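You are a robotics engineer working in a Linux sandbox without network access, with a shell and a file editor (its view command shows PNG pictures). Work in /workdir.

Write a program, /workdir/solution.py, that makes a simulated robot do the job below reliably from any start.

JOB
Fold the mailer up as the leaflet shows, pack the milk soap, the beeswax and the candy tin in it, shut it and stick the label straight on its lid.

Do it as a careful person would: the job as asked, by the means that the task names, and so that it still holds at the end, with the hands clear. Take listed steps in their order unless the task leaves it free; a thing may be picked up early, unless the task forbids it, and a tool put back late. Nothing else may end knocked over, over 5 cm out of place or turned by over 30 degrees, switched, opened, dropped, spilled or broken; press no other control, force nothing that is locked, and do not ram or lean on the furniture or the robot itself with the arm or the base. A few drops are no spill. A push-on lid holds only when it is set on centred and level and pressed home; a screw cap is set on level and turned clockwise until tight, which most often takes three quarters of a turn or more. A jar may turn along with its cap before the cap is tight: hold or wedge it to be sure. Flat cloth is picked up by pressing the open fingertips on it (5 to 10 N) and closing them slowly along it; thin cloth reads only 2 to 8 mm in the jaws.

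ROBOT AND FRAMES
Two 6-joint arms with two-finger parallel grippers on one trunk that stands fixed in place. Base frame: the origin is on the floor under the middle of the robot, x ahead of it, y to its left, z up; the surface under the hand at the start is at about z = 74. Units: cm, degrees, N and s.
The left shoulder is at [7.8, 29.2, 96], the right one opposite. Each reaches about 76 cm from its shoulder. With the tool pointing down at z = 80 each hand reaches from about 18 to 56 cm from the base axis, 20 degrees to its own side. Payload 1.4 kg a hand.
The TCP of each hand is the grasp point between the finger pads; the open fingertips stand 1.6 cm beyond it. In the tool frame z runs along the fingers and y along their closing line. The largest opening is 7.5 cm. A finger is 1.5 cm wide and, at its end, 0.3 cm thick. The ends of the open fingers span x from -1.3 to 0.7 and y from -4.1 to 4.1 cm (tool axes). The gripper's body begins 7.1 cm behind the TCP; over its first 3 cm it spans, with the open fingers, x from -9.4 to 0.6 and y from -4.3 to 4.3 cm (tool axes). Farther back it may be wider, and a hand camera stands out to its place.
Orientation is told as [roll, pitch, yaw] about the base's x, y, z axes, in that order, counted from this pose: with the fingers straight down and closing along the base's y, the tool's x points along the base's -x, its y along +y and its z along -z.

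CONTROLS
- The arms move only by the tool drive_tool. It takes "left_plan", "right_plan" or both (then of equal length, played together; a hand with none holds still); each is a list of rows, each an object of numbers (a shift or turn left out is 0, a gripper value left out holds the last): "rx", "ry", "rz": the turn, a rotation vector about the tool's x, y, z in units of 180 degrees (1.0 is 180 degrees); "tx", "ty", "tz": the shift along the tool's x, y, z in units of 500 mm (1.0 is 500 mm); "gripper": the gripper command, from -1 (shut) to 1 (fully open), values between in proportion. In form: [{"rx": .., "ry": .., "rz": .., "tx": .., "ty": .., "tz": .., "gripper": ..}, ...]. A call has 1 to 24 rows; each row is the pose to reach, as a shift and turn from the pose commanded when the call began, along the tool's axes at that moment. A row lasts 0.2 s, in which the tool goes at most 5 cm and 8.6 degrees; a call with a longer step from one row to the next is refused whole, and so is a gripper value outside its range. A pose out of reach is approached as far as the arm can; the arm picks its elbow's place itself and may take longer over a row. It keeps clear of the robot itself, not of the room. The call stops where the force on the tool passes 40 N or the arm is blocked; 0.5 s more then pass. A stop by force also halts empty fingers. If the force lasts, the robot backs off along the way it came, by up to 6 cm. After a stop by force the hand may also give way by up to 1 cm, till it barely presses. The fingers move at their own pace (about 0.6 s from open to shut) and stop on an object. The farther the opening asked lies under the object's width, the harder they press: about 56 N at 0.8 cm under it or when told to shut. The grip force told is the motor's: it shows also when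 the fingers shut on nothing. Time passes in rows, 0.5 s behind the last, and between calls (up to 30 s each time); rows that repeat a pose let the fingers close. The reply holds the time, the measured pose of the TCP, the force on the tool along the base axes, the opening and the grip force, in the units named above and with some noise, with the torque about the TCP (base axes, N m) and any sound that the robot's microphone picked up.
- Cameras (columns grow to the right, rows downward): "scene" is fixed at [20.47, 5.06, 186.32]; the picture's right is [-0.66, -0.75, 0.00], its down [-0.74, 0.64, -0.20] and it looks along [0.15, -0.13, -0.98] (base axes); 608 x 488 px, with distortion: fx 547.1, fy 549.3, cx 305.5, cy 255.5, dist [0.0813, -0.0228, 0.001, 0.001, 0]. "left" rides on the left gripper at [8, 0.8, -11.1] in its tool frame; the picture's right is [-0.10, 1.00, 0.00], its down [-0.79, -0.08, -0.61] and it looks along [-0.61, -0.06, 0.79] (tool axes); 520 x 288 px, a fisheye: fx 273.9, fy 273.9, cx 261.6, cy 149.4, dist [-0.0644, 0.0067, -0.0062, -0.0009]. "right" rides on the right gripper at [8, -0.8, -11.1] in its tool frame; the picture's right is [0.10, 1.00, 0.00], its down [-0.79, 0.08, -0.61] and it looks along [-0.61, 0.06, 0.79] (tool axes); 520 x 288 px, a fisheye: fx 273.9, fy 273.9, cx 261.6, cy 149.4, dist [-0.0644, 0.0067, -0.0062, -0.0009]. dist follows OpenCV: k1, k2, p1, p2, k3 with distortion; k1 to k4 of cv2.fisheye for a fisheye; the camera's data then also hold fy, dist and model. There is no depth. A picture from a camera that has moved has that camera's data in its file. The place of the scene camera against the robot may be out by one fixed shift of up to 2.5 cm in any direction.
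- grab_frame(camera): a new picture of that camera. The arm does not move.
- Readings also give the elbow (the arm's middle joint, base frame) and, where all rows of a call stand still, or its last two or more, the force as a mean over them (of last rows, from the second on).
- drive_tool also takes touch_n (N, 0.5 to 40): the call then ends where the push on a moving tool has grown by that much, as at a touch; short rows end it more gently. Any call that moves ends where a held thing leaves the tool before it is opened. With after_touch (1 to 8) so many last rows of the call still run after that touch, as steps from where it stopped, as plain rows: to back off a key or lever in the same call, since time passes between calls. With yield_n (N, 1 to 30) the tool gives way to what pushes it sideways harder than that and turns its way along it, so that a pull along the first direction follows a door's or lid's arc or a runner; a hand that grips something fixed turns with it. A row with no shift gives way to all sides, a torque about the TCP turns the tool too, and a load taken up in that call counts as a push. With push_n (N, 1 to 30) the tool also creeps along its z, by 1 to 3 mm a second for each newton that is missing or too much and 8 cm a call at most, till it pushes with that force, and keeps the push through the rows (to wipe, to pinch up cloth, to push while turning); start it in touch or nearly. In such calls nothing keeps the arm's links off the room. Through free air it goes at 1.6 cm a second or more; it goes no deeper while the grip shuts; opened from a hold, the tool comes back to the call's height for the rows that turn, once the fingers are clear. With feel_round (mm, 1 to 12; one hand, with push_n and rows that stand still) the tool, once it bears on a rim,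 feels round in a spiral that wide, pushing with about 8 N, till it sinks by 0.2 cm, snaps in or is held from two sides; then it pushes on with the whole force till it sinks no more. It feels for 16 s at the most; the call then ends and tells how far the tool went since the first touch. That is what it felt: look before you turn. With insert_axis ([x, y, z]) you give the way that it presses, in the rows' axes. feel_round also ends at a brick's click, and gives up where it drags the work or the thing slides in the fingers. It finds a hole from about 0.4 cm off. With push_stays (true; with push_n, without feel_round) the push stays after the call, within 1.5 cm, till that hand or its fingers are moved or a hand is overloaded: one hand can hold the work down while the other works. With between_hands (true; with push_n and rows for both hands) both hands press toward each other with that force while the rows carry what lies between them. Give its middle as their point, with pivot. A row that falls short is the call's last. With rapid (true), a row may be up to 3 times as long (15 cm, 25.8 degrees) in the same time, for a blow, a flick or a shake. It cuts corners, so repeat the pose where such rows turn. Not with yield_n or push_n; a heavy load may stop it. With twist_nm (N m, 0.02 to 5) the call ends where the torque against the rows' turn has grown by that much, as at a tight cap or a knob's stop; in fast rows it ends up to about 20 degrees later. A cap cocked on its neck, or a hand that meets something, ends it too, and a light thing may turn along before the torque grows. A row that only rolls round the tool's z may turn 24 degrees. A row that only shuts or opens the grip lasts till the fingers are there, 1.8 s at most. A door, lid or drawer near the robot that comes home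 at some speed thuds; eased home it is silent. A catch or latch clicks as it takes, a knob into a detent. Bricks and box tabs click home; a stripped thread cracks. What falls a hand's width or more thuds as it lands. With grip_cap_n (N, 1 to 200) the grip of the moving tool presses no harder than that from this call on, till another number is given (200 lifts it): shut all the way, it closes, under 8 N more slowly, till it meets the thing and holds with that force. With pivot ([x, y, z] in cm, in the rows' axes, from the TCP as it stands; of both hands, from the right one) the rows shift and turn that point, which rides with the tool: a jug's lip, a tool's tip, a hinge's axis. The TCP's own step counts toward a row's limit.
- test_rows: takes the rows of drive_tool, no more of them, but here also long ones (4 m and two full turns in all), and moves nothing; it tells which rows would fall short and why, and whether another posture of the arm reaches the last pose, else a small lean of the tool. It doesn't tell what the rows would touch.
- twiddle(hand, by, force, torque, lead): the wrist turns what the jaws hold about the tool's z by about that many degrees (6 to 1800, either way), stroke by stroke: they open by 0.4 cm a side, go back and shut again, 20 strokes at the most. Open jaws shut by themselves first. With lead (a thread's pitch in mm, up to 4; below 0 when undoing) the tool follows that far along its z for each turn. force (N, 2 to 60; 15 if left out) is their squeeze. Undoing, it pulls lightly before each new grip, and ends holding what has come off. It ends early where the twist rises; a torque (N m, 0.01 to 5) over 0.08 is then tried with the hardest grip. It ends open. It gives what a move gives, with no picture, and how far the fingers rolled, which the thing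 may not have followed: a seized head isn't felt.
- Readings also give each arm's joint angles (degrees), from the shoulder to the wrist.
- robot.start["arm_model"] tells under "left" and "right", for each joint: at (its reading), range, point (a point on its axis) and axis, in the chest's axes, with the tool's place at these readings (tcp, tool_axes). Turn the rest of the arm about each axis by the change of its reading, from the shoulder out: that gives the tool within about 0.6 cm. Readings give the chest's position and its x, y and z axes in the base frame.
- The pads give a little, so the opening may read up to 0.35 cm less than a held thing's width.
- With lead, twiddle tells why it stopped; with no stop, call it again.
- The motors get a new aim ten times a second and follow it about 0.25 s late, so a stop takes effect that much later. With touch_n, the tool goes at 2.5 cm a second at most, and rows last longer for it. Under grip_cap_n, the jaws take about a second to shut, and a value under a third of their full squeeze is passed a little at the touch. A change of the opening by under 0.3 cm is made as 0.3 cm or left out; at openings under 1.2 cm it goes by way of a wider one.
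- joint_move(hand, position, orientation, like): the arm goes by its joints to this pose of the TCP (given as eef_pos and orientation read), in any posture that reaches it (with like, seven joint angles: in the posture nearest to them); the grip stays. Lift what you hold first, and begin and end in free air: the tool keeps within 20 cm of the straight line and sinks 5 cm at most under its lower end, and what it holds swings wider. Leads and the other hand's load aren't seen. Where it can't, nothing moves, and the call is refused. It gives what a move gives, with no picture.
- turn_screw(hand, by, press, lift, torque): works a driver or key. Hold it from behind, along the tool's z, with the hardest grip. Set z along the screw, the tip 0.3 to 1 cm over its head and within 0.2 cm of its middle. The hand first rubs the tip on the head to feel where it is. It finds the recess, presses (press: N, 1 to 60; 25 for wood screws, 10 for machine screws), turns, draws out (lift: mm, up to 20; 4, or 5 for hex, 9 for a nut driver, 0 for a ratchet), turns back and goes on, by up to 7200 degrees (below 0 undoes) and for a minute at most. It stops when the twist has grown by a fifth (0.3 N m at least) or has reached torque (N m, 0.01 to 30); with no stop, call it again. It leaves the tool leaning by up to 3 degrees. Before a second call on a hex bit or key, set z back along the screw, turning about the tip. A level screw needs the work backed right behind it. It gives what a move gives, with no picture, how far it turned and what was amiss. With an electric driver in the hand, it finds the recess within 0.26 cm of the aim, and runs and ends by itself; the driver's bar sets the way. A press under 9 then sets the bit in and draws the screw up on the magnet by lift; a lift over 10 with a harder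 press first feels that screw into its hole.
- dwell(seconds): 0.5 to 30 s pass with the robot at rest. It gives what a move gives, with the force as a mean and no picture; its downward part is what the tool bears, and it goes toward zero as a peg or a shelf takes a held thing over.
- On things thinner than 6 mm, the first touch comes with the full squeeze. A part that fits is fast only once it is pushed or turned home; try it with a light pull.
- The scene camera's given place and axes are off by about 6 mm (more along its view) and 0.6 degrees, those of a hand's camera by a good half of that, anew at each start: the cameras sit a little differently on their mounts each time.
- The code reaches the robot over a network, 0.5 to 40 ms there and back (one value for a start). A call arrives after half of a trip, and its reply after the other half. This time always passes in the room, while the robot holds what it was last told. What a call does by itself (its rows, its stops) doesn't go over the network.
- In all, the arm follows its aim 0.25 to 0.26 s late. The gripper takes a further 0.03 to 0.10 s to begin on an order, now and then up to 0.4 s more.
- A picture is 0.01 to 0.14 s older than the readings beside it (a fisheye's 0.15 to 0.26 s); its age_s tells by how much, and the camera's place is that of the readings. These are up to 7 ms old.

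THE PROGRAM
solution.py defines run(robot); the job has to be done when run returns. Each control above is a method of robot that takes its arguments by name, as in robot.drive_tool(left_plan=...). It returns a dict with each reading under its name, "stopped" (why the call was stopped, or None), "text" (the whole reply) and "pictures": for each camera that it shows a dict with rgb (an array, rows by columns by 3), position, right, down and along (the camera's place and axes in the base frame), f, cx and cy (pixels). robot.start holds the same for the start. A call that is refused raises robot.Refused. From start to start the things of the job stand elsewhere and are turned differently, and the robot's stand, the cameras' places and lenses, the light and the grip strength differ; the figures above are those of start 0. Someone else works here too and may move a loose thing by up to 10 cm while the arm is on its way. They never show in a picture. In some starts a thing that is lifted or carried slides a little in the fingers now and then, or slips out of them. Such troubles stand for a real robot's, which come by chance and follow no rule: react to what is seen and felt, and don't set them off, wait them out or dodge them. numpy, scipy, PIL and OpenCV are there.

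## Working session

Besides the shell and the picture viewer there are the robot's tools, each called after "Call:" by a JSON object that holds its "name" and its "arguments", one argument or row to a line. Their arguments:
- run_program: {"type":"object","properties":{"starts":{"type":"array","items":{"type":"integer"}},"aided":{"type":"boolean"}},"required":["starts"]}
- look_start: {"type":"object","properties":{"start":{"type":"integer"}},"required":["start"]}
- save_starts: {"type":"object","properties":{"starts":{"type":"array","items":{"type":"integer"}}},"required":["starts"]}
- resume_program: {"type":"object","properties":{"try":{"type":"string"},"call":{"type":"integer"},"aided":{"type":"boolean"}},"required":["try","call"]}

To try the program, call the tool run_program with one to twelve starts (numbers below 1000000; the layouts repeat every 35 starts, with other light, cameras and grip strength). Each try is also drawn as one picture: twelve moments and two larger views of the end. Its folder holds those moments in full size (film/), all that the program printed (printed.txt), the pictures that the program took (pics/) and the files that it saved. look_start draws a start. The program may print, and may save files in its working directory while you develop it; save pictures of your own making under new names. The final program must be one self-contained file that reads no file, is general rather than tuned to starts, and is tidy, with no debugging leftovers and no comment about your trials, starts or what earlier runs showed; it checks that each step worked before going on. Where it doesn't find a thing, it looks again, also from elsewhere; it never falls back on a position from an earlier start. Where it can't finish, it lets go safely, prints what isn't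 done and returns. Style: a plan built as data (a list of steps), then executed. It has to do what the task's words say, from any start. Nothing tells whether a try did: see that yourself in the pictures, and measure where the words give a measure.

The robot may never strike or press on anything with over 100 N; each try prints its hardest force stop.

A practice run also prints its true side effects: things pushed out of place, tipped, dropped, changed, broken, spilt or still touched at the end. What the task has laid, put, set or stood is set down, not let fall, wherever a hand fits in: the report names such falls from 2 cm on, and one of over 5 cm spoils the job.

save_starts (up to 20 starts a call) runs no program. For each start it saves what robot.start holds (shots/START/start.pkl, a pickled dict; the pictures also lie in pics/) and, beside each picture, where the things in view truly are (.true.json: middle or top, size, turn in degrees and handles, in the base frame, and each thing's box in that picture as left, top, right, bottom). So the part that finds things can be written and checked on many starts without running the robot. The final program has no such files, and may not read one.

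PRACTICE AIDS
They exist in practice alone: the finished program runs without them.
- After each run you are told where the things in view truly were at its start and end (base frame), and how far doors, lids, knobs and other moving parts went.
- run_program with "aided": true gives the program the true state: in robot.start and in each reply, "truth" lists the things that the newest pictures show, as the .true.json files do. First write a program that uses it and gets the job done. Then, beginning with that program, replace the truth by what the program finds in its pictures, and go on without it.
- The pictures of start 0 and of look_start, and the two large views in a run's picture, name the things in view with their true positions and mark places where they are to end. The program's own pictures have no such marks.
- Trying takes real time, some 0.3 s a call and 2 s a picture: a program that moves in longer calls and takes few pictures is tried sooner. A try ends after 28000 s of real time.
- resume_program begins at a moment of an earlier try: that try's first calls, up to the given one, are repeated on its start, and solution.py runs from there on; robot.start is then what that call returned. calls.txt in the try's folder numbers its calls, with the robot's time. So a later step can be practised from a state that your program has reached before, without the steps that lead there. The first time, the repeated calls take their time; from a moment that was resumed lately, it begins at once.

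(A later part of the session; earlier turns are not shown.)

Call:
{"name": "run_program", "arguments": {
  "starts": [200,214,250,255,256,257,258,259,260,261,265,268],
  "aided": false
}}

```text
start 200: the program ran to its end; ended at 1396 s after 592 calls; force stops 0; side effects: none; picture: runs/066_start200/film.png
truly, at the start (base frame, cm): mailer middle [28.1, 2.4, 74.1], turned -104.0 degrees; milk soap middle [57.2, 26.2, 75.0], turned -44.0 degrees; mailer inside top [28.5, 2.3, 74.3], turned -104.0 degrees; beeswax middle [46.1, 21.4, 74.8], turned -34.0 degrees; candy tin middle [30.2, 34.5, 74.9], turned 52.0 degrees; label middle [47.6, -45.4, 81.5], turned -64.0 degrees; mailer right outer wall middle [25.1, -9.8, 74.1], turned to -0.0 degrees (shut 90.0, open 0.0); mailer left inner wall middle [32.9, 21.5, 74.1], turned to 0.0 degrees (shut 90.0, open 0.0); mailer right wall top middle [24.3, -13.3, 74.1], turned to 0.0 degrees (shut 90.0, open 0.0); mailer right back ear middle [33.9, -10.9, 74.1], turned to 0.0 degrees (shut 90.0, open 0.0); mailer right front ear middle [16.9, -6.7, 74.1], turned to -0.0 degrees (shut 90.0, open 0.0); mailer back wall middle [36.8, 0.2, 74.1], turned to -0.0 degrees (shut 90.0, open 0.0); mailer front wall middle [19.5, 4.5, 74.1], turned to 0.0 degrees (shut 90.0, open 0.0); mailer left wall top middle [32.0, 18.1, 74.1], turned to 0.0 degrees (shut 90.0, open 0.0); mailer right inner wall middle [23.4, -16.7, 74.1], turned to 0.0 degrees (shut 90.0, open 0.0); mailer left outer wall middle [31.2, 14.6, 74.1], turned to -0.0 degrees (shut 90.0, open 0.0)
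truly, at the end (base frame, cm): label middle [44.3, -3.1, 80.6], turned -88.0 degrees
truly, parts that move: mailer right outer wall turns from 90 (shut) to 0 (open) degrees: -0 at the start, -0 to 90.4 on the way, 89.6 at the end; mailer left inner wall turns from 90 (shut) to 0 (open) degrees: 0 at the start, 0 to 110.6 on the way, 89.9 at the end; mailer right wall top turns from 90 (shut) to 0 (open) degrees: 0 at the start, 0 to 92.3 on the way, 88.4 at the end; mailer right back ear turns from 90 (shut) to 0 (open) degrees: 0 at the start, -25.7 to 150 on the way, 89.5 at the end; mailer right front ear turns from 90 (shut) to 0 (open) degrees: -0 at the start, -26.5 to 161.7 on the way, 89.5 at the end; mailer back wall turns from 90 (shut) to 0 (open) degrees: -0 at the start, -0 to 145.9 on the way, 90.9 at the end; mailer front wall turns from 90 (shut) to 0 (open) degrees: 0 at the start, 0 to 146.1 on the way, 89.4 at the end; mailer left wall top turns from 90 (shut) to 0 (open) degrees: 0 at the start, 0 to 98.1 on the way, 89.5 at the end
The label lies 0.5 cm off the middle of the lid, turned by 2 degrees.
The mailer is folded, packed, shut and labelled.

start 214: the program ran to its end; ended at 1266 s after 555 calls; force stops 0; side effects: none; picture: runs/066_start214/film.png
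truly, at the start (base frame, cm): mailer middle [38.6, -10.7, 74.1], turned 32.0 degrees; milk soap middle [49.5, 21.3, 75.0], turned 9.0 degrees; mailer inside top [38.4, -10.4, 74.3], turned 32.0 degrees; beeswax middle [26.1, 28.9, 74.8], turned 72.0 degrees; candy tin middle [55.2, 39.4, 74.9], turned 23.0 degrees; label middle [42.1, -41.4, 81.5], turned -87.0 degrees; mailer right lid wing middle [38.3, 9.9, 74.1], turned to 0.0 degrees (shut 90.0, open 0.0); mailer tuck flap middle [24.9, 11.4, 74.1], turned to -0.0 degrees (shut 90.0, open 0.0); mailer lid middle [29.3, 4.3, 74.1], turned to -0.0 degrees (shut 90.0, open 0.0); mailer left back ear middle [24.2, -9.4, 74.1], turned to 0.0 degrees (shut 90.0, open 0.0); mailer left outer wall middle [27.9, -17.4, 74.1], turned to -0.0 degrees (shut 90.0, open 0.0); mailer right back ear middle [43.7, 2.8, 74.1], turned to 0.0 degrees (shut 90.0, open 0.0); mailer left lid wing middle [20.3, -1.3, 74.1], turned to 0.0 degrees (shut 90.0, open 0.0); mailer left wall top middle [24.8, -19.3, 74.1], turned to 0.0 degrees (shut 90.0, open 0.0); mailer back wall middle [33.9, -3.2, 74.1], turned to -0.0 degrees (shut 90.0, open 0.0); mailer left inner wall middle [21.8, -21.1, 74.1], turned to 0.0 degrees (shut 90.0, open 0.0)
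truly, at the end (base frame, cm): label middle [44.1, -1.6, 80.6], turned -93.0 degrees
truly, parts that move: mailer right lid wing turns from 90 (shut) to 0 (open) degrees: 0 at the start, 0 to 93.2 on the way, 89.1 at the end; mailer tuck flap turns from 90 (shut) to 0 (open) degrees: -0 at the start, -1.4 to 114.5 on the way, 88.3 at the end; mailer lid turns from 90 (shut) to 0 (open) degrees: -0 at the start, -3.7 to 91.5 on the way, 91.5 at the end; mailer left back ear turns from 90 (shut) to 0 (open) degrees: 0 at the start, -27 to 162.2 on the way, 89.5 at the end; mailer left outer wall turns from 90 (shut) to 0 (open) degrees: -0 at the start, -0 to 90.4 on the way, 89.6 at the end; mailer right back ear turns from 90 (shut) to 0 (open) degrees: 0 at the start, -27 to 149.2 on the way, 89.5 at the end; mailer left lid wing turns from 90 (shut) to 0 (open) degrees: 0 at the start, 0 to 95.7 on the way, 88.5 at the end; mailer left wall top turns from 90 (shut) to 0 (open) degrees: 0 at the start, 0 to 98.3 on the way, 90.9 at the end
The label lies 0.2 cm off the middle of the lid, turned by 2 degrees.
The mailer is folded, packed, shut and labelled.

start 250: the program ran to its end; ended at 1149 s after 504 calls; force stops 0; side effects: none; picture: runs/066_start250/film.png
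truly, at the start (base frame, cm): mailer middle [32.5, 0.7, 74.1], turned -108.0 degrees; milk soap middle [27.0, 38.2, 75.0], turned -126.0 degrees; mailer inside top [32.9, 0.6, 74.3], turned -108.0 degrees; beeswax middle [37.3, 32.4, 74.8], turned 40.0 degrees; candy tin middle [37.9, 48.3, 74.9], turned 132.0 degrees; label middle [47.2, -26.6, 81.5], turned -87.0 degrees; mailer left front ear middle [27.9, 14.4, 74.1], turned to -0.0 degrees (shut 90.0, open 0.0); mailer left inner wall middle [38.8, 19.4, 74.1], turned to 0.0 degrees (shut 90.0, open 0.0); mailer left wall top middle [37.7, 16.1, 74.1], turned to 0.0 degrees (shut 90.0, open 0.0); mailer right inner wall middle [26.3, -18.0, 74.1], turned to 0.0 degrees (shut 90.0, open 0.0); mailer left outer wall middle [36.5, 12.7, 74.1], turned to -0.0 degrees (shut 90.0, open 0.0); label feeder middle [51.0, -26.4, 77.7], turned -87.0 degrees; mailer right wall top middle [27.4, -14.6, 74.1], turned to 0.0 degrees (shut 90.0, open 0.0); mailer right back ear middle [37.2, -13.0, 74.1], turned to 0.0 degrees (shut 90.0, open 0.0); mailer right outer wall middle [28.5, -11.2, 74.1], turned to -0.0 degrees (shut 90.0, open 0.0); mailer front wall middle [24.1, 3.5, 74.1], turned to 0.0 degrees (shut 90.0, open 0.0)
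truly, at the end (base frame, cm): mailer inside top [46.9, 1.9, 74.3], turned -84.0 degrees; candy tin middle [45.8, 2.8, 75.2], turned 105.0 degrees; label middle [46.1, 1.6, 80.6], turned -83.0 degrees; label feeder middle [51.0, -26.4, 77.7], turned -87.0 degrees
truly, parts that move: mailer left front ear turns from 90 (shut) to 0 (open) degrees: -0 at the start, -19 to 160.4 on the way, 89.5 at the end; mailer left inner wall turns from 90 (shut) to 0 (open) degrees: 0 at the start, 0 to 110.7 on the way, 89.8 at the end; mailer left wall top turns from 90 (shut) to 0 (open) degrees: 0 at the start, 0 to 98.4 on the way, 89.5 at the end; mailer right inner wall turns from 90 (shut) to 0 (open) degrees: 0 at the start, -0.1 to 111.5 on the way, 90.5 at the end; mailer left outer wall turns from 90 (shut) to 0 (open) degrees: -0 at the start, -0 to 90.4 on the way, 89.6 at the end; mailer right wall top turns from 90 (shut) to 0 (open) degrees: 0 at the start, -0.2 to 92.5 on the way, 88.9 at the end; mailer right back ear turns from 90 (shut) to 0 (open) degrees: 0 at the start, -24.8 to 150.1 on the way, 89.5 at the end; mailer right outer wall turns from 90 (shut) to 0 (open) degrees: -0 at the start, -0 to 90.4 on the way, 89.6 at the end
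The label lies 0.5 cm off the middle of the lid, turned by 0 degrees.
The mailer is folded, packed, shut and labelled.

start 255: the program ran to its end; ended at 1120 s after 503 calls; force stops 0; side effects: none; picture: runs/066_start255/film.png
truly, at the start (base frame, cm): mailer middle [38.7, 4.4, 74.1], turned -65.0 degrees; milk soap middle [36.3, 37.4, 75.0], turned -18.0 degrees; mailer inside top [39.0, 4.6, 74.3], turned -65.0 degrees; beeswax middle [40.3, 27.4, 74.8], turned 90.0 degrees; candy tin middle [47.6, 30.8, 74.9], turned -179.0 degrees; label middle [45.7, -25.5, 81.5], turned -96.0 degrees; mailer left inner wall middle [30.2, 22.2, 74.2], turned to -0.0 degrees (shut 90.0, open 0.0); mailer left wall top middle [31.7, 19.0, 74.2], turned to -0.0 degrees (shut 90.0, open 0.0); mailer left outer wall middle [33.3, 15.8, 74.2], turned to 0.0 degrees (shut 90.0, open 0.0); mailer left back ear middle [41.7, 18.5, 74.2], turned to 0.0 degrees (shut 90.0, open 0.0); mailer left lid wing middle [50.1, 21.5, 74.1], turned to 0.0 degrees (shut 90.0, open 0.0); mailer left front ear middle [25.8, 11.0, 74.2], turned to 0.0 degrees (shut 90.0, open 0.0); label feeder middle [49.4, -25.8, 77.7], turned -96.0 degrees; mailer back wall middle [46.7, 8.2, 74.2], turned to -0.0 degrees (shut 90.0, open 0.0); mailer lid middle [54.6, 12.0, 74.1], turned to -0.0 degrees (shut 90.0, open 0.0); mailer front wall middle [30.7, 0.6, 74.1], turned to 0.0 degrees (shut 90.0, open 0.0)
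truly, at the end (base frame, cm): mailer inside top [44.0, 0.2, 74.3], turned -91.0 degrees; candy tin middle [43.2, 1.1, 75.2], turned -164.0 degrees; label middle [43.5, 0.4, 80.6], turned -91.0 degrees; label feeder middle [49.4, -25.8, 77.7], turned -96.0 degrees
truly, parts that move: mailer left inner wall turns from 90 (shut) to 0 (open) degrees: -0 at the start, -0 to 111.3 on the way, 87.6 at the end; mailer left wall top turns from 90 (shut) to 0 (open) degrees: -0 at the start, -0 to 98.3 on the way, 91.7 at the end; mailer left outer wall turns from 90 (shut) to 0 (open) degrees: 0 at the start, 0 to 90.4 on the way, 89.6 at the end; mailer left back ear turns from 90 (shut) to 0 (open) degrees: 0 at the start, -27.9 to 163.2 on the way, 90 at the end; mailer left lid wing turns from 90 (shut) to 0 (open) degrees: 0 at the start, 0 to 95.6 on the way, 89.1 at the end; mailer left front ear turns from 90 (shut) to 0 (open) degrees: 0 at the start, -24.4 to 162.6 on the way, 89.5 at the end; mailer back wall turns from 90 (shut) to 0 (open) degrees: -0 at the start, -0 to 146.9 on the way, 90.9 at the end; mailer lid turns from 90 (shut) to 0 (open) degrees: -0 at the start, -5 to 91.5 on the way, 91.5 at the end
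The label lies 0.1 cm off the middle of the lid, turned by 0 degrees.
The mailer is folded, packed, shut and labelled.

start 256: the program ran to its end; ended at 1060 s after 502 calls; force stops 0; side effects: none; picture: runs/066_start256/film.png
truly, at the start (base frame, cm): mailer middle [38.1, -0.4, 74.1], turned -25.0 degrees; milk soap middle [50.8, 43.5, 75.0], turned 15.0 degrees; mailer inside top [38.2, 0.0, 74.3], turned -25.0 degrees; beeswax middle [40.6, 36.6, 74.8], turned -156.0 degrees; candy tin middle [65.2, 24.5, 74.9], turned 124.0 degrees; label middle [32.4, -33.7, 81.5], turned -91.0 degrees; mailer left front ear middle [23.9, -3.4, 74.1], turned to -0.0 degrees (shut 90.0, open 0.0); mailer front wall middle [34.3, -8.4, 74.1], turned to 0.0 degrees (shut 90.0, open 0.0); mailer left outer wall middle [26.7, 5.0, 74.1], turned to -0.0 degrees (shut 90.0, open 0.0); mailer left lid wing middle [36.1, 20.1, 74.1], turned to 0.0 degrees (shut 90.0, open 0.0); mailer left wall top middle [23.5, 6.6, 74.1], turned to -0.0 degrees (shut 90.0, open 0.0); mailer left back ear middle [31.4, 12.5, 74.1], turned to 0.0 degrees (shut 90.0, open 0.0); mailer left inner wall middle [20.3, 8.1, 74.1], turned to -0.0 degrees (shut 90.0, open 0.0); mailer back wall middle [41.9, 7.7, 74.1], turned to -0.0 degrees (shut 90.0, open 0.0); mailer lid middle [45.6, 15.6, 74.1], turned to -0.0 degrees (shut 90.0, open 0.0); mailer tuck flap middle [49.2, 23.1, 74.1], turned to -0.0 degrees (shut 90.0, open 0.0)
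truly, at the end (base frame, cm): mailer inside top [45.3, 0.0, 74.3], turned -91.0 degrees; candy tin middle [44.7, 0.9, 75.2], turned 121.0 degrees; label middle [45.3, 0.0, 80.6], turned -90.0 degrees; label feeder middle [36.2, -33.8, 77.7], turned -91.0 degrees
truly, parts that move: mailer left front ear turns from 90 (shut) to 0 (open) degrees: -0 at the start, -22.2 to 160.3 on the way, 89.5 at the end; mailer front wall turns from 90 (shut) to 0 (open) degrees: 0 at the start, 0 to 144.6 on the way, 89.4 at the end; mailer left outer wall turns from 90 (shut) to 0 (open) degrees: -0 at the start, -0 to 90.4 on the way, 89.6 at the end; mailer left lid wing turns from 90 (shut) to 0 (open) degrees: 0 at the start, -0.8 to 94 on the way, 89.1 at the end; mailer left wall top turns from 90 (shut) to 0 (open) degrees: -0 at the start, -0 to 98.3 on the way, 93.2 at the end; mailer left back ear turns from 90 (shut) to 0 (open) degrees: 0 at the start, -27.9 to 163 on the way, 89.9 at the end; mailer left inner wall turns from 90 (shut) to 0 (open) degrees: -0 at the start, -0 to 110.8 on the way, 86.2 at the end; mailer back wall turns from 90 (shut) to 0 (open) degrees: -0 at the start, -0 to 147 on the way, 90.9 at the end
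Trouble in "pack the milk soap": the left hand is 0.0 cm open
The label lies 0.4 cm off the middle of the lid, turned by 0 degrees.
The mailer is folded, packed, shut and labelled.

start 257: the program ran to its end; ended at 1062 s after 467 calls; force stops 0; side effects: none; picture: runs/066_start257/film.png
truly, at the start (base frame, cm): mailer middle [43.8, 7.3, 74.1], turned -125.0 degrees; milk soap middle [65.2, 49.3, 75.0], turned -92.0 degrees; mailer inside top [44.2, 7.1, 74.3], turned -125.0 degrees; beeswax middle [47.6, 55.0, 74.8], turned 54.0 degrees; candy tin middle [61.9, 37.4, 74.9], turned 71.0 degrees; label middle [68.8, -27.5, 81.5], turned -91.0 degrees; mailer right front ear middle [30.0, 3.0, 74.1], turned to -0.0 degrees (shut 90.0, open 0.0); mailer right wall top middle [34.5, -5.9, 74.1], turned to 0.0 degrees (shut 90.0, open 0.0); mailer right inner wall middle [32.4, -8.8, 74.1], turned to 0.0 degrees (shut 90.0, open 0.0); mailer right outer wall middle [36.5, -3.0, 74.1], turned to -0.0 degrees (shut 90.0, open 0.0); mailer front wall middle [36.6, 12.4, 74.1], turned to 0.0 degrees (shut 90.0, open 0.0); mailer right back ear middle [44.3, -7.1, 74.1], turned to 0.0 degrees (shut 90.0, open 0.0); mailer left front ear middle [43.3, 21.8, 74.1], turned to -0.0 degrees (shut 90.0, open 0.0); mailer back wall middle [51.1, 2.2, 74.1], turned to -0.0 degrees (shut 90.0, open 0.0); mailer right lid wing middle [52.1, -11.6, 74.1], turned to 0.0 degrees (shut 90.0, open 0.0); mailer left outer wall middle [51.1, 17.6, 74.1], turned to -0.0 degrees (shut 90.0, open 0.0)
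truly, at the end (base frame, cm): mailer inside top [44.4, -2.6, 74.3], turned -90.0 degrees; candy tin middle [43.9, -1.8, 75.2], turned 67.0 degrees; label middle [44.5, -2.8, 80.7], turned -91.0 degrees
truly, parts that move: mailer right front ear turns from 90 (shut) to 0 (open) degrees: -0 at the start, -27.9 to 160.9 on the way, 89.5 at the end; mailer right wall top turns from 90 (shut) to 0 (open) degrees: 0 at the start, 0 to 97.6 on the way, 89.5 at the end; mailer right inner wall turns from 90 (shut) to 0 (open) degrees: 0 at the start, 0 to 110.6 on the way, 89.9 at the end; mailer right outer wall turns from 90 (shut) to 0 (open) degrees: -0 at the start, -0 to 90.4 on the way, 89.6 at the end; mailer front wall turns from 90 (shut) to 0 (open) degrees: 0 at the start, 0 to 147 on the way, 89.4 at the end; mailer right back ear turns from 90 (shut) to 0 (open) degrees: 0 at the start, -27.9 to 152 on the way, 89.5 at the end; mailer left front ear turns from 90 (shut) to 0 (open) degrees: -0 at the start, -27.9 to 160.4 on the way, 89.5 at the end; mailer back wall turns from 90 (shut) to 0 (open) degrees: -0 at the start, -0 to 146.7 on the way, 90.9 at the end
The label lies 0.7 cm off the middle of the lid, turned by 1 degrees.
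The mailer is folded, packed, shut and labelled.

start 258: the program ran to its end; ended at 1173 s after 514 calls; force stops 0; side effects: none; picture: runs/066_start258/film.png
truly, at the start (base frame, cm): mailer middle [38.4, 9.7, 74.1], turned -96.0 degrees; milk soap middle [28.9, 46.0, 75.0], turned 119.0 degrees; mailer inside top [38.8, 9.7, 74.3], turned -96.0 degrees; beeswax middle [68.8, 28.5, 74.8], turned -135.0 degrees; candy tin middle [53.8, 29.7, 74.9], turned 146.0 degrees; label middle [49.1, -20.2, 81.5], turned -103.0 degrees; mailer right front ear middle [28.5, -0.8, 74.1], turned to -0.0 degrees (shut 90.0, open 0.0); mailer right outer wall middle [37.1, -2.8, 74.1], turned to -0.0 degrees (shut 90.0, open 0.0); mailer right wall top middle [36.7, -6.4, 74.1], turned to 0.0 degrees (shut 90.0, open 0.0); mailer right inner wall middle [36.4, -9.9, 74.1], turned to 0.0 degrees (shut 90.0, open 0.0); mailer front wall middle [29.6, 10.6, 74.1], turned to 0.0 degrees (shut 90.0, open 0.0); mailer right back ear middle [45.9, -2.6, 74.1], turned to 0.0 degrees (shut 90.0, open 0.0); mailer back wall middle [47.3, 8.8, 74.1], turned to -0.0 degrees (shut 90.0, open 0.0); mailer left front ear middle [30.9, 22.1, 74.1], turned to -0.0 degrees (shut 90.0, open 0.0); mailer right lid wing middle [54.9, -2.7, 74.1], turned to 0.0 degrees (shut 90.0, open 0.0); mailer left outer wall middle [39.7, 22.2, 74.1], turned to -0.0 degrees (shut 90.0, open 0.0)
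truly, at the end (base frame, cm): mailer inside top [45.3, 1.7, 74.3], turned -92.0 degrees; candy tin middle [45.0, 2.7, 75.2], turned 165.0 degrees; label middle [44.8, 1.8, 80.6], turned -91.0 degrees
truly, parts that move: mailer right front ear turns from 90 (shut) to 0 (open) degrees: -0 at the start, -24.2 to 161.9 on the way, 89.5 at the end; mailer right outer wall turns from 90 (shut) to 0 (open) degrees: -0 at the start, -0 to 90.4 on the way, 89.6 at the end; mailer right wall top turns from 90 (shut) to 0 (open) degrees: 0 at the start, 0 to 97.8 on the way, 87.9 at the end; mailer right inner wall turns from 90 (shut) to 0 (open) degrees: 0 at the start, 0 to 110.3 on the way, 91.5 at the end; mailer front wall turns from 90 (shut) to 0 (open) degrees: 0 at the start, 0 to 145.3 on the way, 89.4 at the end; mailer right back ear turns from 90 (shut) to 0 (open) degrees: 0 at the start, -27.9 to 152.5 on the way, 89.5 at the end; mailer back wall turns from 90 (shut) to 0 (open) degrees: -0 at the start, -0 to 146.9 on the way, 90.9 at the end; mailer left front ear turns from 90 (shut) to 0 (open) degrees: -0 at the start, -24.2 to 161.7 on the way, 89.5 at the end
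Trouble in "place the mailer for its right side": the left hand is 0.52 cm open
The label lies 0.1 cm off the middle of the lid, turned by 0 degrees.
The mailer is folded, packed, shut and labelled.

start 259: the program ran to its end; ended at 1158 s after 524 calls; force stops 0; side effects: none; picture: runs/066_start259/film.png
truly, at the start (base frame, cm): mailer middle [38.8, -8.2, 74.1], turned -32.0 degrees; milk soap middle [41.4, 47.0, 75.0], turned 109.0 degrees; mailer inside top [39.1, -7.9, 74.3], turned -32.0 degrees; beeswax middle [46.0, 34.6, 74.8], turned -68.0 degrees; candy tin middle [49.5, 24.2, 74.9], turned -55.0 degrees; label middle [34.5, -43.0, 81.5], turned -72.0 degrees; label feeder middle [38.1, -41.8, 77.7], turned -72.0 degrees; mailer left lid wing middle [39.3, 12.3, 74.1], turned to 0.0 degrees (shut 90.0, open 0.0); mailer left back ear middle [33.8, 5.3, 74.1], turned to 0.0 degrees (shut 90.0, open 0.0); mailer lid middle [48.3, 6.7, 74.1], turned to -0.0 degrees (shut 90.0, open 0.0); mailer tuck flap middle [52.7, 13.8, 74.1], turned to -0.0 degrees (shut 90.0, open 0.0); mailer left wall top middle [25.2, 0.4, 74.1], turned to -0.0 degrees (shut 90.0, open 0.0); mailer left inner wall middle [22.2, 2.3, 74.1], turned to -0.0 degrees (shut 90.0, open 0.0); mailer back wall middle [43.6, -0.7, 74.1], turned to -0.0 degrees (shut 90.0, open 0.0); mailer left outer wall middle [28.2, -1.5, 74.1], turned to -0.0 degrees (shut 90.0, open 0.0); mailer right lid wing middle [57.2, 1.0, 74.1], turned to 0.0 degrees (shut 90.0, open 0.0)
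truly, at the end (base frame, cm): mailer inside top [45.8, 0.8, 74.3], turned -89.0 degrees; candy tin middle [46.1, 1.1, 75.2], turned -97.0 degrees; label middle [45.3, 0.9, 80.6], turned -89.0 degrees; label feeder middle [38.1, -41.8, 77.7], turned -72.0 degrees
truly, parts that move: mailer left lid wing turns from 90 (shut) to 0 (open) degrees: 0 at the start, -0.1 to 94 on the way, 89 at the end; mailer left back ear turns from 90 (shut) to 0 (open) degrees: 0 at the start, -30.2 to 166.1 on the way, 89.9 at the end; mailer lid turns from 90 (shut) to 0 (open) degrees: -0 at the start, -6.4 to 91.5 on the way, 91.5 at the end; mailer tuck flap turns from 90 (shut) to 0 (open) degrees: -0 at the start, -1.3 to 118.1 on the way, 88.3 at the end; mailer left wall top turns from 90 (shut) to 0 (open) degrees: -0 at the start, -0 to 98.2 on the way, 91.2 at the end; mailer left inner wall turns from 90 (shut) to 0 (open) degrees: -0 at the start, -0 to 111.5 on the way, 88.2 at the end; mailer back wall turns from 90 (shut) to 0 (open) degrees: -0 at the start, -0 to 147.7 on the way, 90.9 at the end; mailer left outer wall turns from 90 (shut) to 0 (open) degrees: -0 at the start, -0 to 90.4 on the way, 89.6 at the end
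The label lies 0.1 cm off the middle of the lid, turned by 0 degrees.
The mailer is folded, packed, shut and labelled.

start 260: the program ran to its end; ended at 1766 s after 817 calls; force stops 0; side effects: none; picture: runs/066_start260/film.png
truly, at the start (base frame, cm): mailer middle [27.0, -1.0, 74.1], turned -103.0 degrees; milk soap middle [36.4, 34.8, 75.0], turned -71.0 degrees; mailer inside top [27.4, -1.1, 74.3], turned -103.0 degrees; beeswax middle [47.6, 21.1, 74.8], turned 63.0 degrees; candy tin middle [42.6, 49.2, 74.9], turned 32.0 degrees; label middle [30.4, -32.9, 81.5], turned -90.0 degrees; mailer right outer wall middle [24.2, -13.3, 74.1], turned to -0.0 degrees (shut 90.0, open 0.0); mailer left inner wall middle [31.3, 18.2, 74.1], turned to 0.0 degrees (shut 90.0, open 0.0); mailer back wall middle [35.7, -3.0, 74.1], turned to -0.0 degrees (shut 90.0, open 0.0); mailer right back ear middle [33.0, -14.2, 74.1], turned to 0.0 degrees (shut 90.0, open 0.0); mailer front wall middle [18.3, 0.9, 74.1], turned to 0.0 degrees (shut 90.0, open 0.0); mailer right wall top middle [23.4, -16.8, 74.1], turned to 0.0 degrees (shut 90.0, open 0.0); mailer left wall top middle [30.5, 14.8, 74.1], turned to 0.0 degrees (shut 90.0, open 0.0); mailer right front ear middle [15.9, -10.3, 74.1], turned to -0.0 degrees (shut 90.0, open 0.0); mailer right inner wall middle [22.7, -20.3, 74.1], turned to 0.0 degrees (shut 90.0, open 0.0); mailer left outer wall middle [29.7, 11.3, 74.1], turned to -0.0 degrees (shut 90.0, open 0.0)
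truly, at the end (base frame, cm): mailer middle [54.2, 4.9, 74.1], turned -75.0 degrees; milk soap middle [56.4, 1.2, 75.3], turned 19.0 degrees; mailer inside top [54.6, 5.0, 74.3], turned -75.0 degrees; candy tin middle [54.2, 5.7, 75.2], turned 29.0 degrees; label middle [30.4, -32.9, 81.5], turned -90.0 degrees; label feeder middle [34.2, -32.9, 77.7], turned -90.0 degrees
truly, parts that move: mailer right outer wall turns from 90 (shut) to 0 (open) degrees: -0 at the start, -0 to 90.4 on the way, 89.6 at the end; mailer left inner wall turns from 90 (shut) to 0 (open) degrees: 0 at the start, 0 to 110.8 on the way, 87 at the end; mailer back wall turns from 90 (shut) to 0 (open) degrees: -0 at the start, -0 to 144.8 on the way, 90.8 at the end; mailer right back ear turns from 90 (shut) to 0 (open) degrees: 0 at the start, -22.9 to 148.4 on the way, 89.5 at the end; mailer front wall turns from 90 (shut) to 0 (open) degrees: 0 at the start, 0 to 143.6 on the way, 89.4 at the end; mailer right wall top turns from 90 (shut) to 0 (open) degrees: 0 at the start, 0 to 89.4 on the way, 87.2 at the end; mailer left wall top turns from 90 (shut) to 0 (open) degrees: 0 at the start, 0 to 98 on the way, 92.3 at the end; mailer right front ear turns from 90 (shut) to 0 (open) degrees: -0 at the start, -19.6 to 161.8 on the way, 89.5 at the end
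Trouble in "shut the lid with its wings and its flap inside": the wings and the flap are not all inside the box
Trouble in "shut the lid with its wings and its flap inside": the wings and the flap are not all inside the box
Trouble in "shut the lid with its wings and its flap inside": the wings and the flap are not all inside the box
Trouble in "shut the lid with its wings and its flap inside": the wings and the flap are not all inside the box
Trouble in "shut the lid with its wings and its flap inside": the wings and the flap are not all inside the box
Trouble in "shut the lid with its wings and its flap inside": the wings and the flap are not all inside the box
Not done: shut the lid with its wings and its flap inside; peel the label off; lay the label on the lid; press the label down

start 261: the program ran to its end; ended at 297 s after 124 calls; force stops 0; side effects: none; picture: runs/066_start261/film.png
truly, at the start (base frame, cm): mailer middle [46.3, 20.8, 74.1], turned -107.0 degrees; milk soap middle [41.2, 54.8, 75.0], turned -18.0 degrees; mailer inside top [46.7, 20.7, 74.3], turned -107.0 degrees; beeswax middle [75.7, 36.4, 74.8], turned -87.0 degrees; candy tin middle [76.7, 22.5, 74.9], turned 5.0 degrees; label middle [63.0, -22.8, 81.5], turned -111.0 degrees; mailer front wall middle [37.8, 23.4, 74.1], turned to 0.0 degrees (shut 90.0, open 0.0); mailer right inner wall middle [40.4, 2.0, 74.1], turned to 0.0 degrees (shut 90.0, open 0.0); mailer left front ear middle [41.4, 34.4, 74.1], turned to -0.0 degrees (shut 90.0, open 0.0); mailer right wall top middle [41.5, 5.3, 74.1], turned to 0.0 degrees (shut 90.0, open 0.0); mailer right front ear middle [34.5, 12.4, 74.1], turned to -0.0 degrees (shut 90.0, open 0.0); mailer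 right outer wall middle [42.5, 8.8, 74.1], turned to -0.0 degrees (shut 90.0, open 0.0); mailer left outer wall middle [50.1, 32.8, 74.1], turned to -0.0 degrees (shut 90.0, open 0.0); mailer right back ear middle [51.2, 7.2, 74.1], turned to 0.0 degrees (shut 90.0, open 0.0); mailer left wall top middle [51.1, 36.2, 74.1], turned to 0.0 degrees (shut 90.0, open 0.0); mailer left inner wall middle [52.2, 39.6, 74.1], turned to 0.0 degrees (shut 90.0, open 0.0)
truly, at the end (base frame, cm): mailer middle [46.3, 20.8, 74.1], turned -107.0 degrees; milk soap middle [40.5, 60.5, 75.0], turned 41.0 degrees; mailer inside top [46.7, 20.7, 74.3], turned -107.0 degrees; beeswax middle [75.7, 36.4, 74.8], turned -87.0 degrees; candy tin middle [76.7, 22.5, 74.9], turned 5.0 degrees; label middle [63.0, -22.8, 81.5], turned -111.0 degrees; mailer left front ear middle [41.4, 34.4, 74.1], turned to -0.0 degrees (shut 90.0, open 0.0); mailer front wall middle [37.8, 23.4, 74.1], turned to 0.0 degrees (shut 90.0, open 0.0); mailer left wall top middle [51.1, 36.2, 74.1], turned to 0.0 degrees (shut 90.0, open 0.0); mailer left inner wall middle [52.2, 39.6, 74.1], turned to 0.0 degrees (shut 90.0, open 0.0); mailer left outer wall middle [50.1, 32.8, 74.1], turned to -0.0 degrees (shut 90.0, open 0.0)
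truly, parts that move: mailer front wall turns from 90 (shut) to 0 (open) degrees: 0 at the start, 0 to 0 on the way, 0 at the end; mailer right inner wall turns from 90 (shut) to 0 (open) degrees: 0 at the start, 0 to 0 on the way, 0 at the end; mailer left front ear turns from 90 (shut) to 0 (open) degrees: -0 at the start, -0 to -0 on the way, -0 at the end; mailer right wall top turns from 90 (shut) to 0 (open) degrees: 0 at the start, 0 to 0 on the way, 0 at the end; mailer right front ear turns from 90 (shut) to 0 (open) degrees: -0 at the start, -0 to -0 on the way, -0 at the end; mailer right outer wall turns from 90 (shut) to 0 (open) degrees: -0 at the start, -0 to -0 on the way, -0 at the end; mailer left outer wall turns from 90 (shut) to 0 (open) degrees: -0 at the start, -0 to -0 on the way, -0 at the end; mailer right back ear turns from 90 (shut) to 0 (open) degrees: 0 at the start, 0 to 0 on the way, 0 at the end
Trouble in "turn the blank across the table": the milk soap is not where it was
Trouble in "turn the blank across the table": the milk soap is not where it was
Trouble in "turn the blank across the table": the left hand is 0.0 cm open
Trouble in "turn the blank across the table": the milk soap is not where it was
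Trouble in "turn the blank across the table": the milk soap is not where it was
Trouble in "turn the blank across the table": the left hand is 0.07 cm open
Not done: turn the blank across the table; calibrate the arms again; lift the front wall; lift the back wall; fold the back wall up; fold the front wall up; place the mailer for its right side; stand the back wall upright; fold the right ears in; stand the back wall upright; lift the right wall; roll the right wall over the ears; click the right wall home; place the mailer for its left side; fold the left ears in; lift the left wall; roll the left wall over the ears; click the left wall home; place the box for packing; pack the milk soap; pack the beeswax; pack the candy tin; place the box for closing; shut the lid with its wings and its flap inside; peel the label off; lay the label on the lid; press the label down

start 265: the program ran to its end; ended at 1173 s after 516 calls; force stops 1, the hardest at 40 N; side effects: none; picture: runs/066_start265/film.png
truly, at the start (base frame, cm): mailer middle [40.3, 5.4, 74.1], turned -100.0 degrees; milk soap middle [44.1, 38.7, 75.0], turned 91.0 degrees; mailer inside top [40.7, 5.3, 74.3], turned -100.0 degrees; beeswax middle [64.3, 43.6, 74.8], turned 45.0 degrees; candy tin middle [58.1, 24.3, 74.9], turned 137.0 degrees; label middle [48.9, -23.0, 81.5], turned -52.0 degrees; label feeder middle [51.9, -20.7, 77.7], turned -52.0 degrees; mailer right inner wall middle [36.8, -14.0, 74.1], turned to 0.0 degrees (shut 90.0, open 0.0); mailer right wall top middle [37.4, -10.6, 74.1], turned to 0.0 degrees (shut 90.0, open 0.0); mailer right outer wall middle [38.1, -7.0, 74.1], turned to -0.0 degrees (shut 90.0, open 0.0); mailer right front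 ear middle [29.6, -4.4, 74.1], turned to -0.0 degrees (shut 90.0, open 0.0); mailer right back ear middle [46.9, -7.5, 74.1], turned to 0.0 degrees (shut 90.0, open 0.0)
truly, at the end (base frame, cm): mailer inside top [44.7, 0.5, 74.3], turned -90.0 degrees; candy tin middle [44.2, 1.6, 75.2], turned 148.0 degrees; label middle [44.1, 0.2, 80.6], turned -91.0 degrees
truly, parts that move: mailer right inner wall turns from 90 (shut) to 0 (open) degrees: 0 at the start, 0 to 109.9 on the way, 90.3 at the end; mailer right wall top turns from 90 (shut) to 0 (open) degrees: 0 at the start, 0 to 97.8 on the way, 89.1 at the end; mailer right outer wall turns from 90 (shut) to 0 (open) degrees: -0 at the start, -0 to 90.4 on the way, 89.6 at the end; mailer right front ear turns from 90 (shut) to 0 (open) degrees: -0 at the start, -27.9 to 161.1 on the way, 89.5 at the end; mailer right back ear turns from 90 (shut) to 0 (open) degrees: 0 at the start, -28 to 152.9 on the way, 89.5 at the end; mailer left inner wall turns from 90 (shut) to 0 (open) degrees: 0 at the start, 0 to 110.7 on the way, 86.1 at the end; mailer left wall top turns from 90 (shut) to 0 (open) degrees: 0 at the start, 0 to 98.2 on the way, 93.3 at the end; mailer left outer wall turns from 90 (shut) to 0 (open) degrees: -0 at the start, -0 to 90.4 on the way, 89.6 at the end
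Trouble in "fold the right ears in": stopped in row 3 (right hand): the force on the tool passed its limit at 40 N (the readings are from after the stop); the commanded pose is now the measured one
The label lies 0.4 cm off the middle of the lid, turned by 0 degrees.
The mailer is folded, packed, shut and labelled.

start 268: the program ran to its end; ended at 1161 s after 514 calls; force stops 0; side effects: none; picture: runs/066_start268/film.png
truly, at the start (base frame, cm): mailer middle [35.1, 4.5, 74.1], turned -109.0 degrees; milk soap middle [36.8, 42.2, 75.0], turned -21.0 degrees; mailer inside top [35.5, 4.3, 74.3], turned -109.0 degrees; beeswax middle [54.5, 45.0, 74.8], turned 123.0 degrees; candy tin middle [57.5, 23.5, 74.9], turned -157.0 degrees; label middle [56.3, -34.6, 81.5], turned -60.0 degrees; mailer right outer wall middle [31.0, -7.5, 74.1], turned to -0.0 degrees (shut 90.0, open 0.0); mailer right wall top middle [29.8, -10.8, 74.1], turned to 0.0 degrees (shut 90.0, open 0.0); mailer right front ear middle [23.0, -3.6, 74.1], turned to -0.0 degrees (shut 90.0, open 0.0); mailer right inner wall middle [28.7, -14.2, 74.1], turned to 0.0 degrees (shut 90.0, open 0.0); mailer right back ear middle [39.6, -9.3, 74.1], turned to 0.0 degrees (shut 90.0, open 0.0); mailer front wall middle [26.7, 7.3, 74.1], turned to 0.0 degrees (shut 90.0, open 0.0); mailer left front ear middle [30.5, 18.2, 74.1], turned to -0.0 degrees (shut 90.0, open 0.0); mailer back wall middle [43.5, 1.6, 74.1], turned to -0.0 degrees (shut 90.0, open 0.0); mailer left inner wall middle [41.5, 23.1, 74.1], turned to 0.0 degrees (shut 90.0, open 0.0); mailer left wall top middle [40.3, 19.8, 74.1], turned to 0.0 degrees (shut 90.0, open 0.0)
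truly, at the end (base frame, cm): mailer inside top [44.6, 1.0, 74.3], turned -91.0 degrees; candy tin middle [44.4, 1.8, 75.2], turned -132.0 degrees; label middle [44.7, 0.8, 80.6], turned -91.0 degrees
truly, parts that move: mailer right outer wall turns from 90 (shut) to 0 (open) degrees: -0 at the start, -0 to 90.4 on the way, 89.6 at the end; mailer right wall top turns from 90 (shut) to 0 (open) degrees: 0 at the start, 0 to 97.9 on the way, 88.8 at the end; mailer right front ear turns from 90 (shut) to 0 (open) degrees: -0 at the start, -19.1 to 161.7 on the way, 89.5 at the end; mailer right inner wall turns from 90 (shut) to 0 (open) degrees: 0 at the start, 0 to 110.6 on the way, 90.6 at the end; mailer right back ear turns from 90 (shut) to 0 (open) degrees: 0 at the start, -27.9 to 152.7 on the way, 89.5 at the end; mailer front wall turns from 90 (shut) to 0 (open) degrees: 0 at the start, 0 to 143.5 on the way, 89.3 at the end; mailer left front ear turns from 90 (shut) to 0 (open) degrees: -0 at the start, -19.1 to 161.2 on the way, 89.5 at the end; mailer back wall turns from 90 (shut) to 0 (open) degrees: -0 at the start, -0.1 to 147.1 on the way, 91 at the end
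Trouble in "turn the blank across the table": the milk soap has moved
Trouble in "pack the milk soap": the left hand is 0.0 cm open
The label lies 0.6 cm off the middle of the lid, turned by 0 degrees.
The mailer is folded, packed, shut and labelled.
```

```bash
cd /workdir; ls; ls runs | tail -30; cmp solution.py dev/solution_065.py && echo same
```

```text
dev
pics
runs
shots
solution.py
src
start0
tools
063_start78
063_start79
063_start88
063_start91
063_start92
063_start96
064_start106
064_start112
064_start129
064_start130
064_start132
064_start133
064_start134
064_start135
064_start136
064_start137
064_start138
064_start139
066_start200
066_start214
066_start250
066_start255
066_start256
066_start257
066_start258
066_start259
066_start260
066_start261
066_start265
066_start268
same
```

```bash
cd /workdir; cat runs/066_start261/printed.txt; ls runs/066_start261 runs/066_start261/pics; echo; cat runs/066_start260/printed.txt; ls runs/066_start260
```

```text
Trouble in "turn the blank across the table": the milk soap is not where it was
Trouble in "turn the blank across the table": the milk soap is not where it was
Trouble in "turn the blank across the table": the left hand is 0.0 cm open
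Trouble in "turn the blank across the table": the milk soap is not where it was
Trouble in "turn the blank across the table": the milk soap is not where it was
Trouble in "turn the blank across the table": the left hand is 0.07 cm open
Not done: turn the blank across the table; calibrate the arms again; lift the front wall; lift the back wall; fold the back wall up; fold the front wall up; place the mailer for its right side; stand the back wall upright; fold the right ears in; stand the back wall upright; lift the right wall; roll the right wall over the ears; click the right wall home; place the mailer for its left side; fold the left ears in; lift the left wall; roll the left wall over the ears; click the left wall home; place the box for packing; pack the milk soap; pack the beeswax; pack the candy tin; place the box for closing; shut the lid with its wings and its flap inside; peel the label off; lay the label on the lid; press the label down
runs/066_start261:
calls.txt
film
film.png
pics
printed.txt
solution.py

runs/066_start261/pics:
000_left.json
000_left.png
000_right.json
000_right.png
000_scene.json
000_scene.png
006_scene.json
006_scene.png
011_left.json
011_left.png
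015_left.json
015_left.png
018_left.json
018_left.png
022_left.json
022_left.png
025_scene.json
025_scene.png
031_right.json
031_right.png
034_right.json
034_right.png
038_right.json
038_right.png
041_right.json
041_right.png
045_scene.json
045_scene.png
049_left.json
049_left.png
053_left.json
053_left.png
066_scene.json
066_scene.png
069_left.json
069_left.png
079_scene.json
079_scene.png
083_left.json
083_left.png
092_scene.json
092_scene.png
096_left.json
096_left.png
110_scene.json
110_scene.png
114_left.json
114_left.png
122_scene.json
122_scene.png
126_left.json
126_left.png
134_scene.json
134_scene.png
138_left.json
138_left.png

Trouble in "shut the lid with its wings and its flap inside": the wings and the flap are not all inside the box
Trouble in "shut the lid with its wings and its flap inside": the wings and the flap are not all inside the box
Trouble in "shut the lid with its wings and its flap inside": the wings and the flap are not all inside the box
Trouble in "shut the lid with its wings and its flap inside": the wings and the flap are not all inside the box
Trouble in "shut the lid with its wings and its flap inside": the wings and the flap are not all inside the box
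Trouble in "shut the lid with its wings and its flap inside": the wings and the flap are not all inside the box
Not done: shut the lid with its wings and its flap inside; peel the label off; lay the label on the lid; press the label down
calls.txt
film
film.png
pics
printed.txt
solution.py
```

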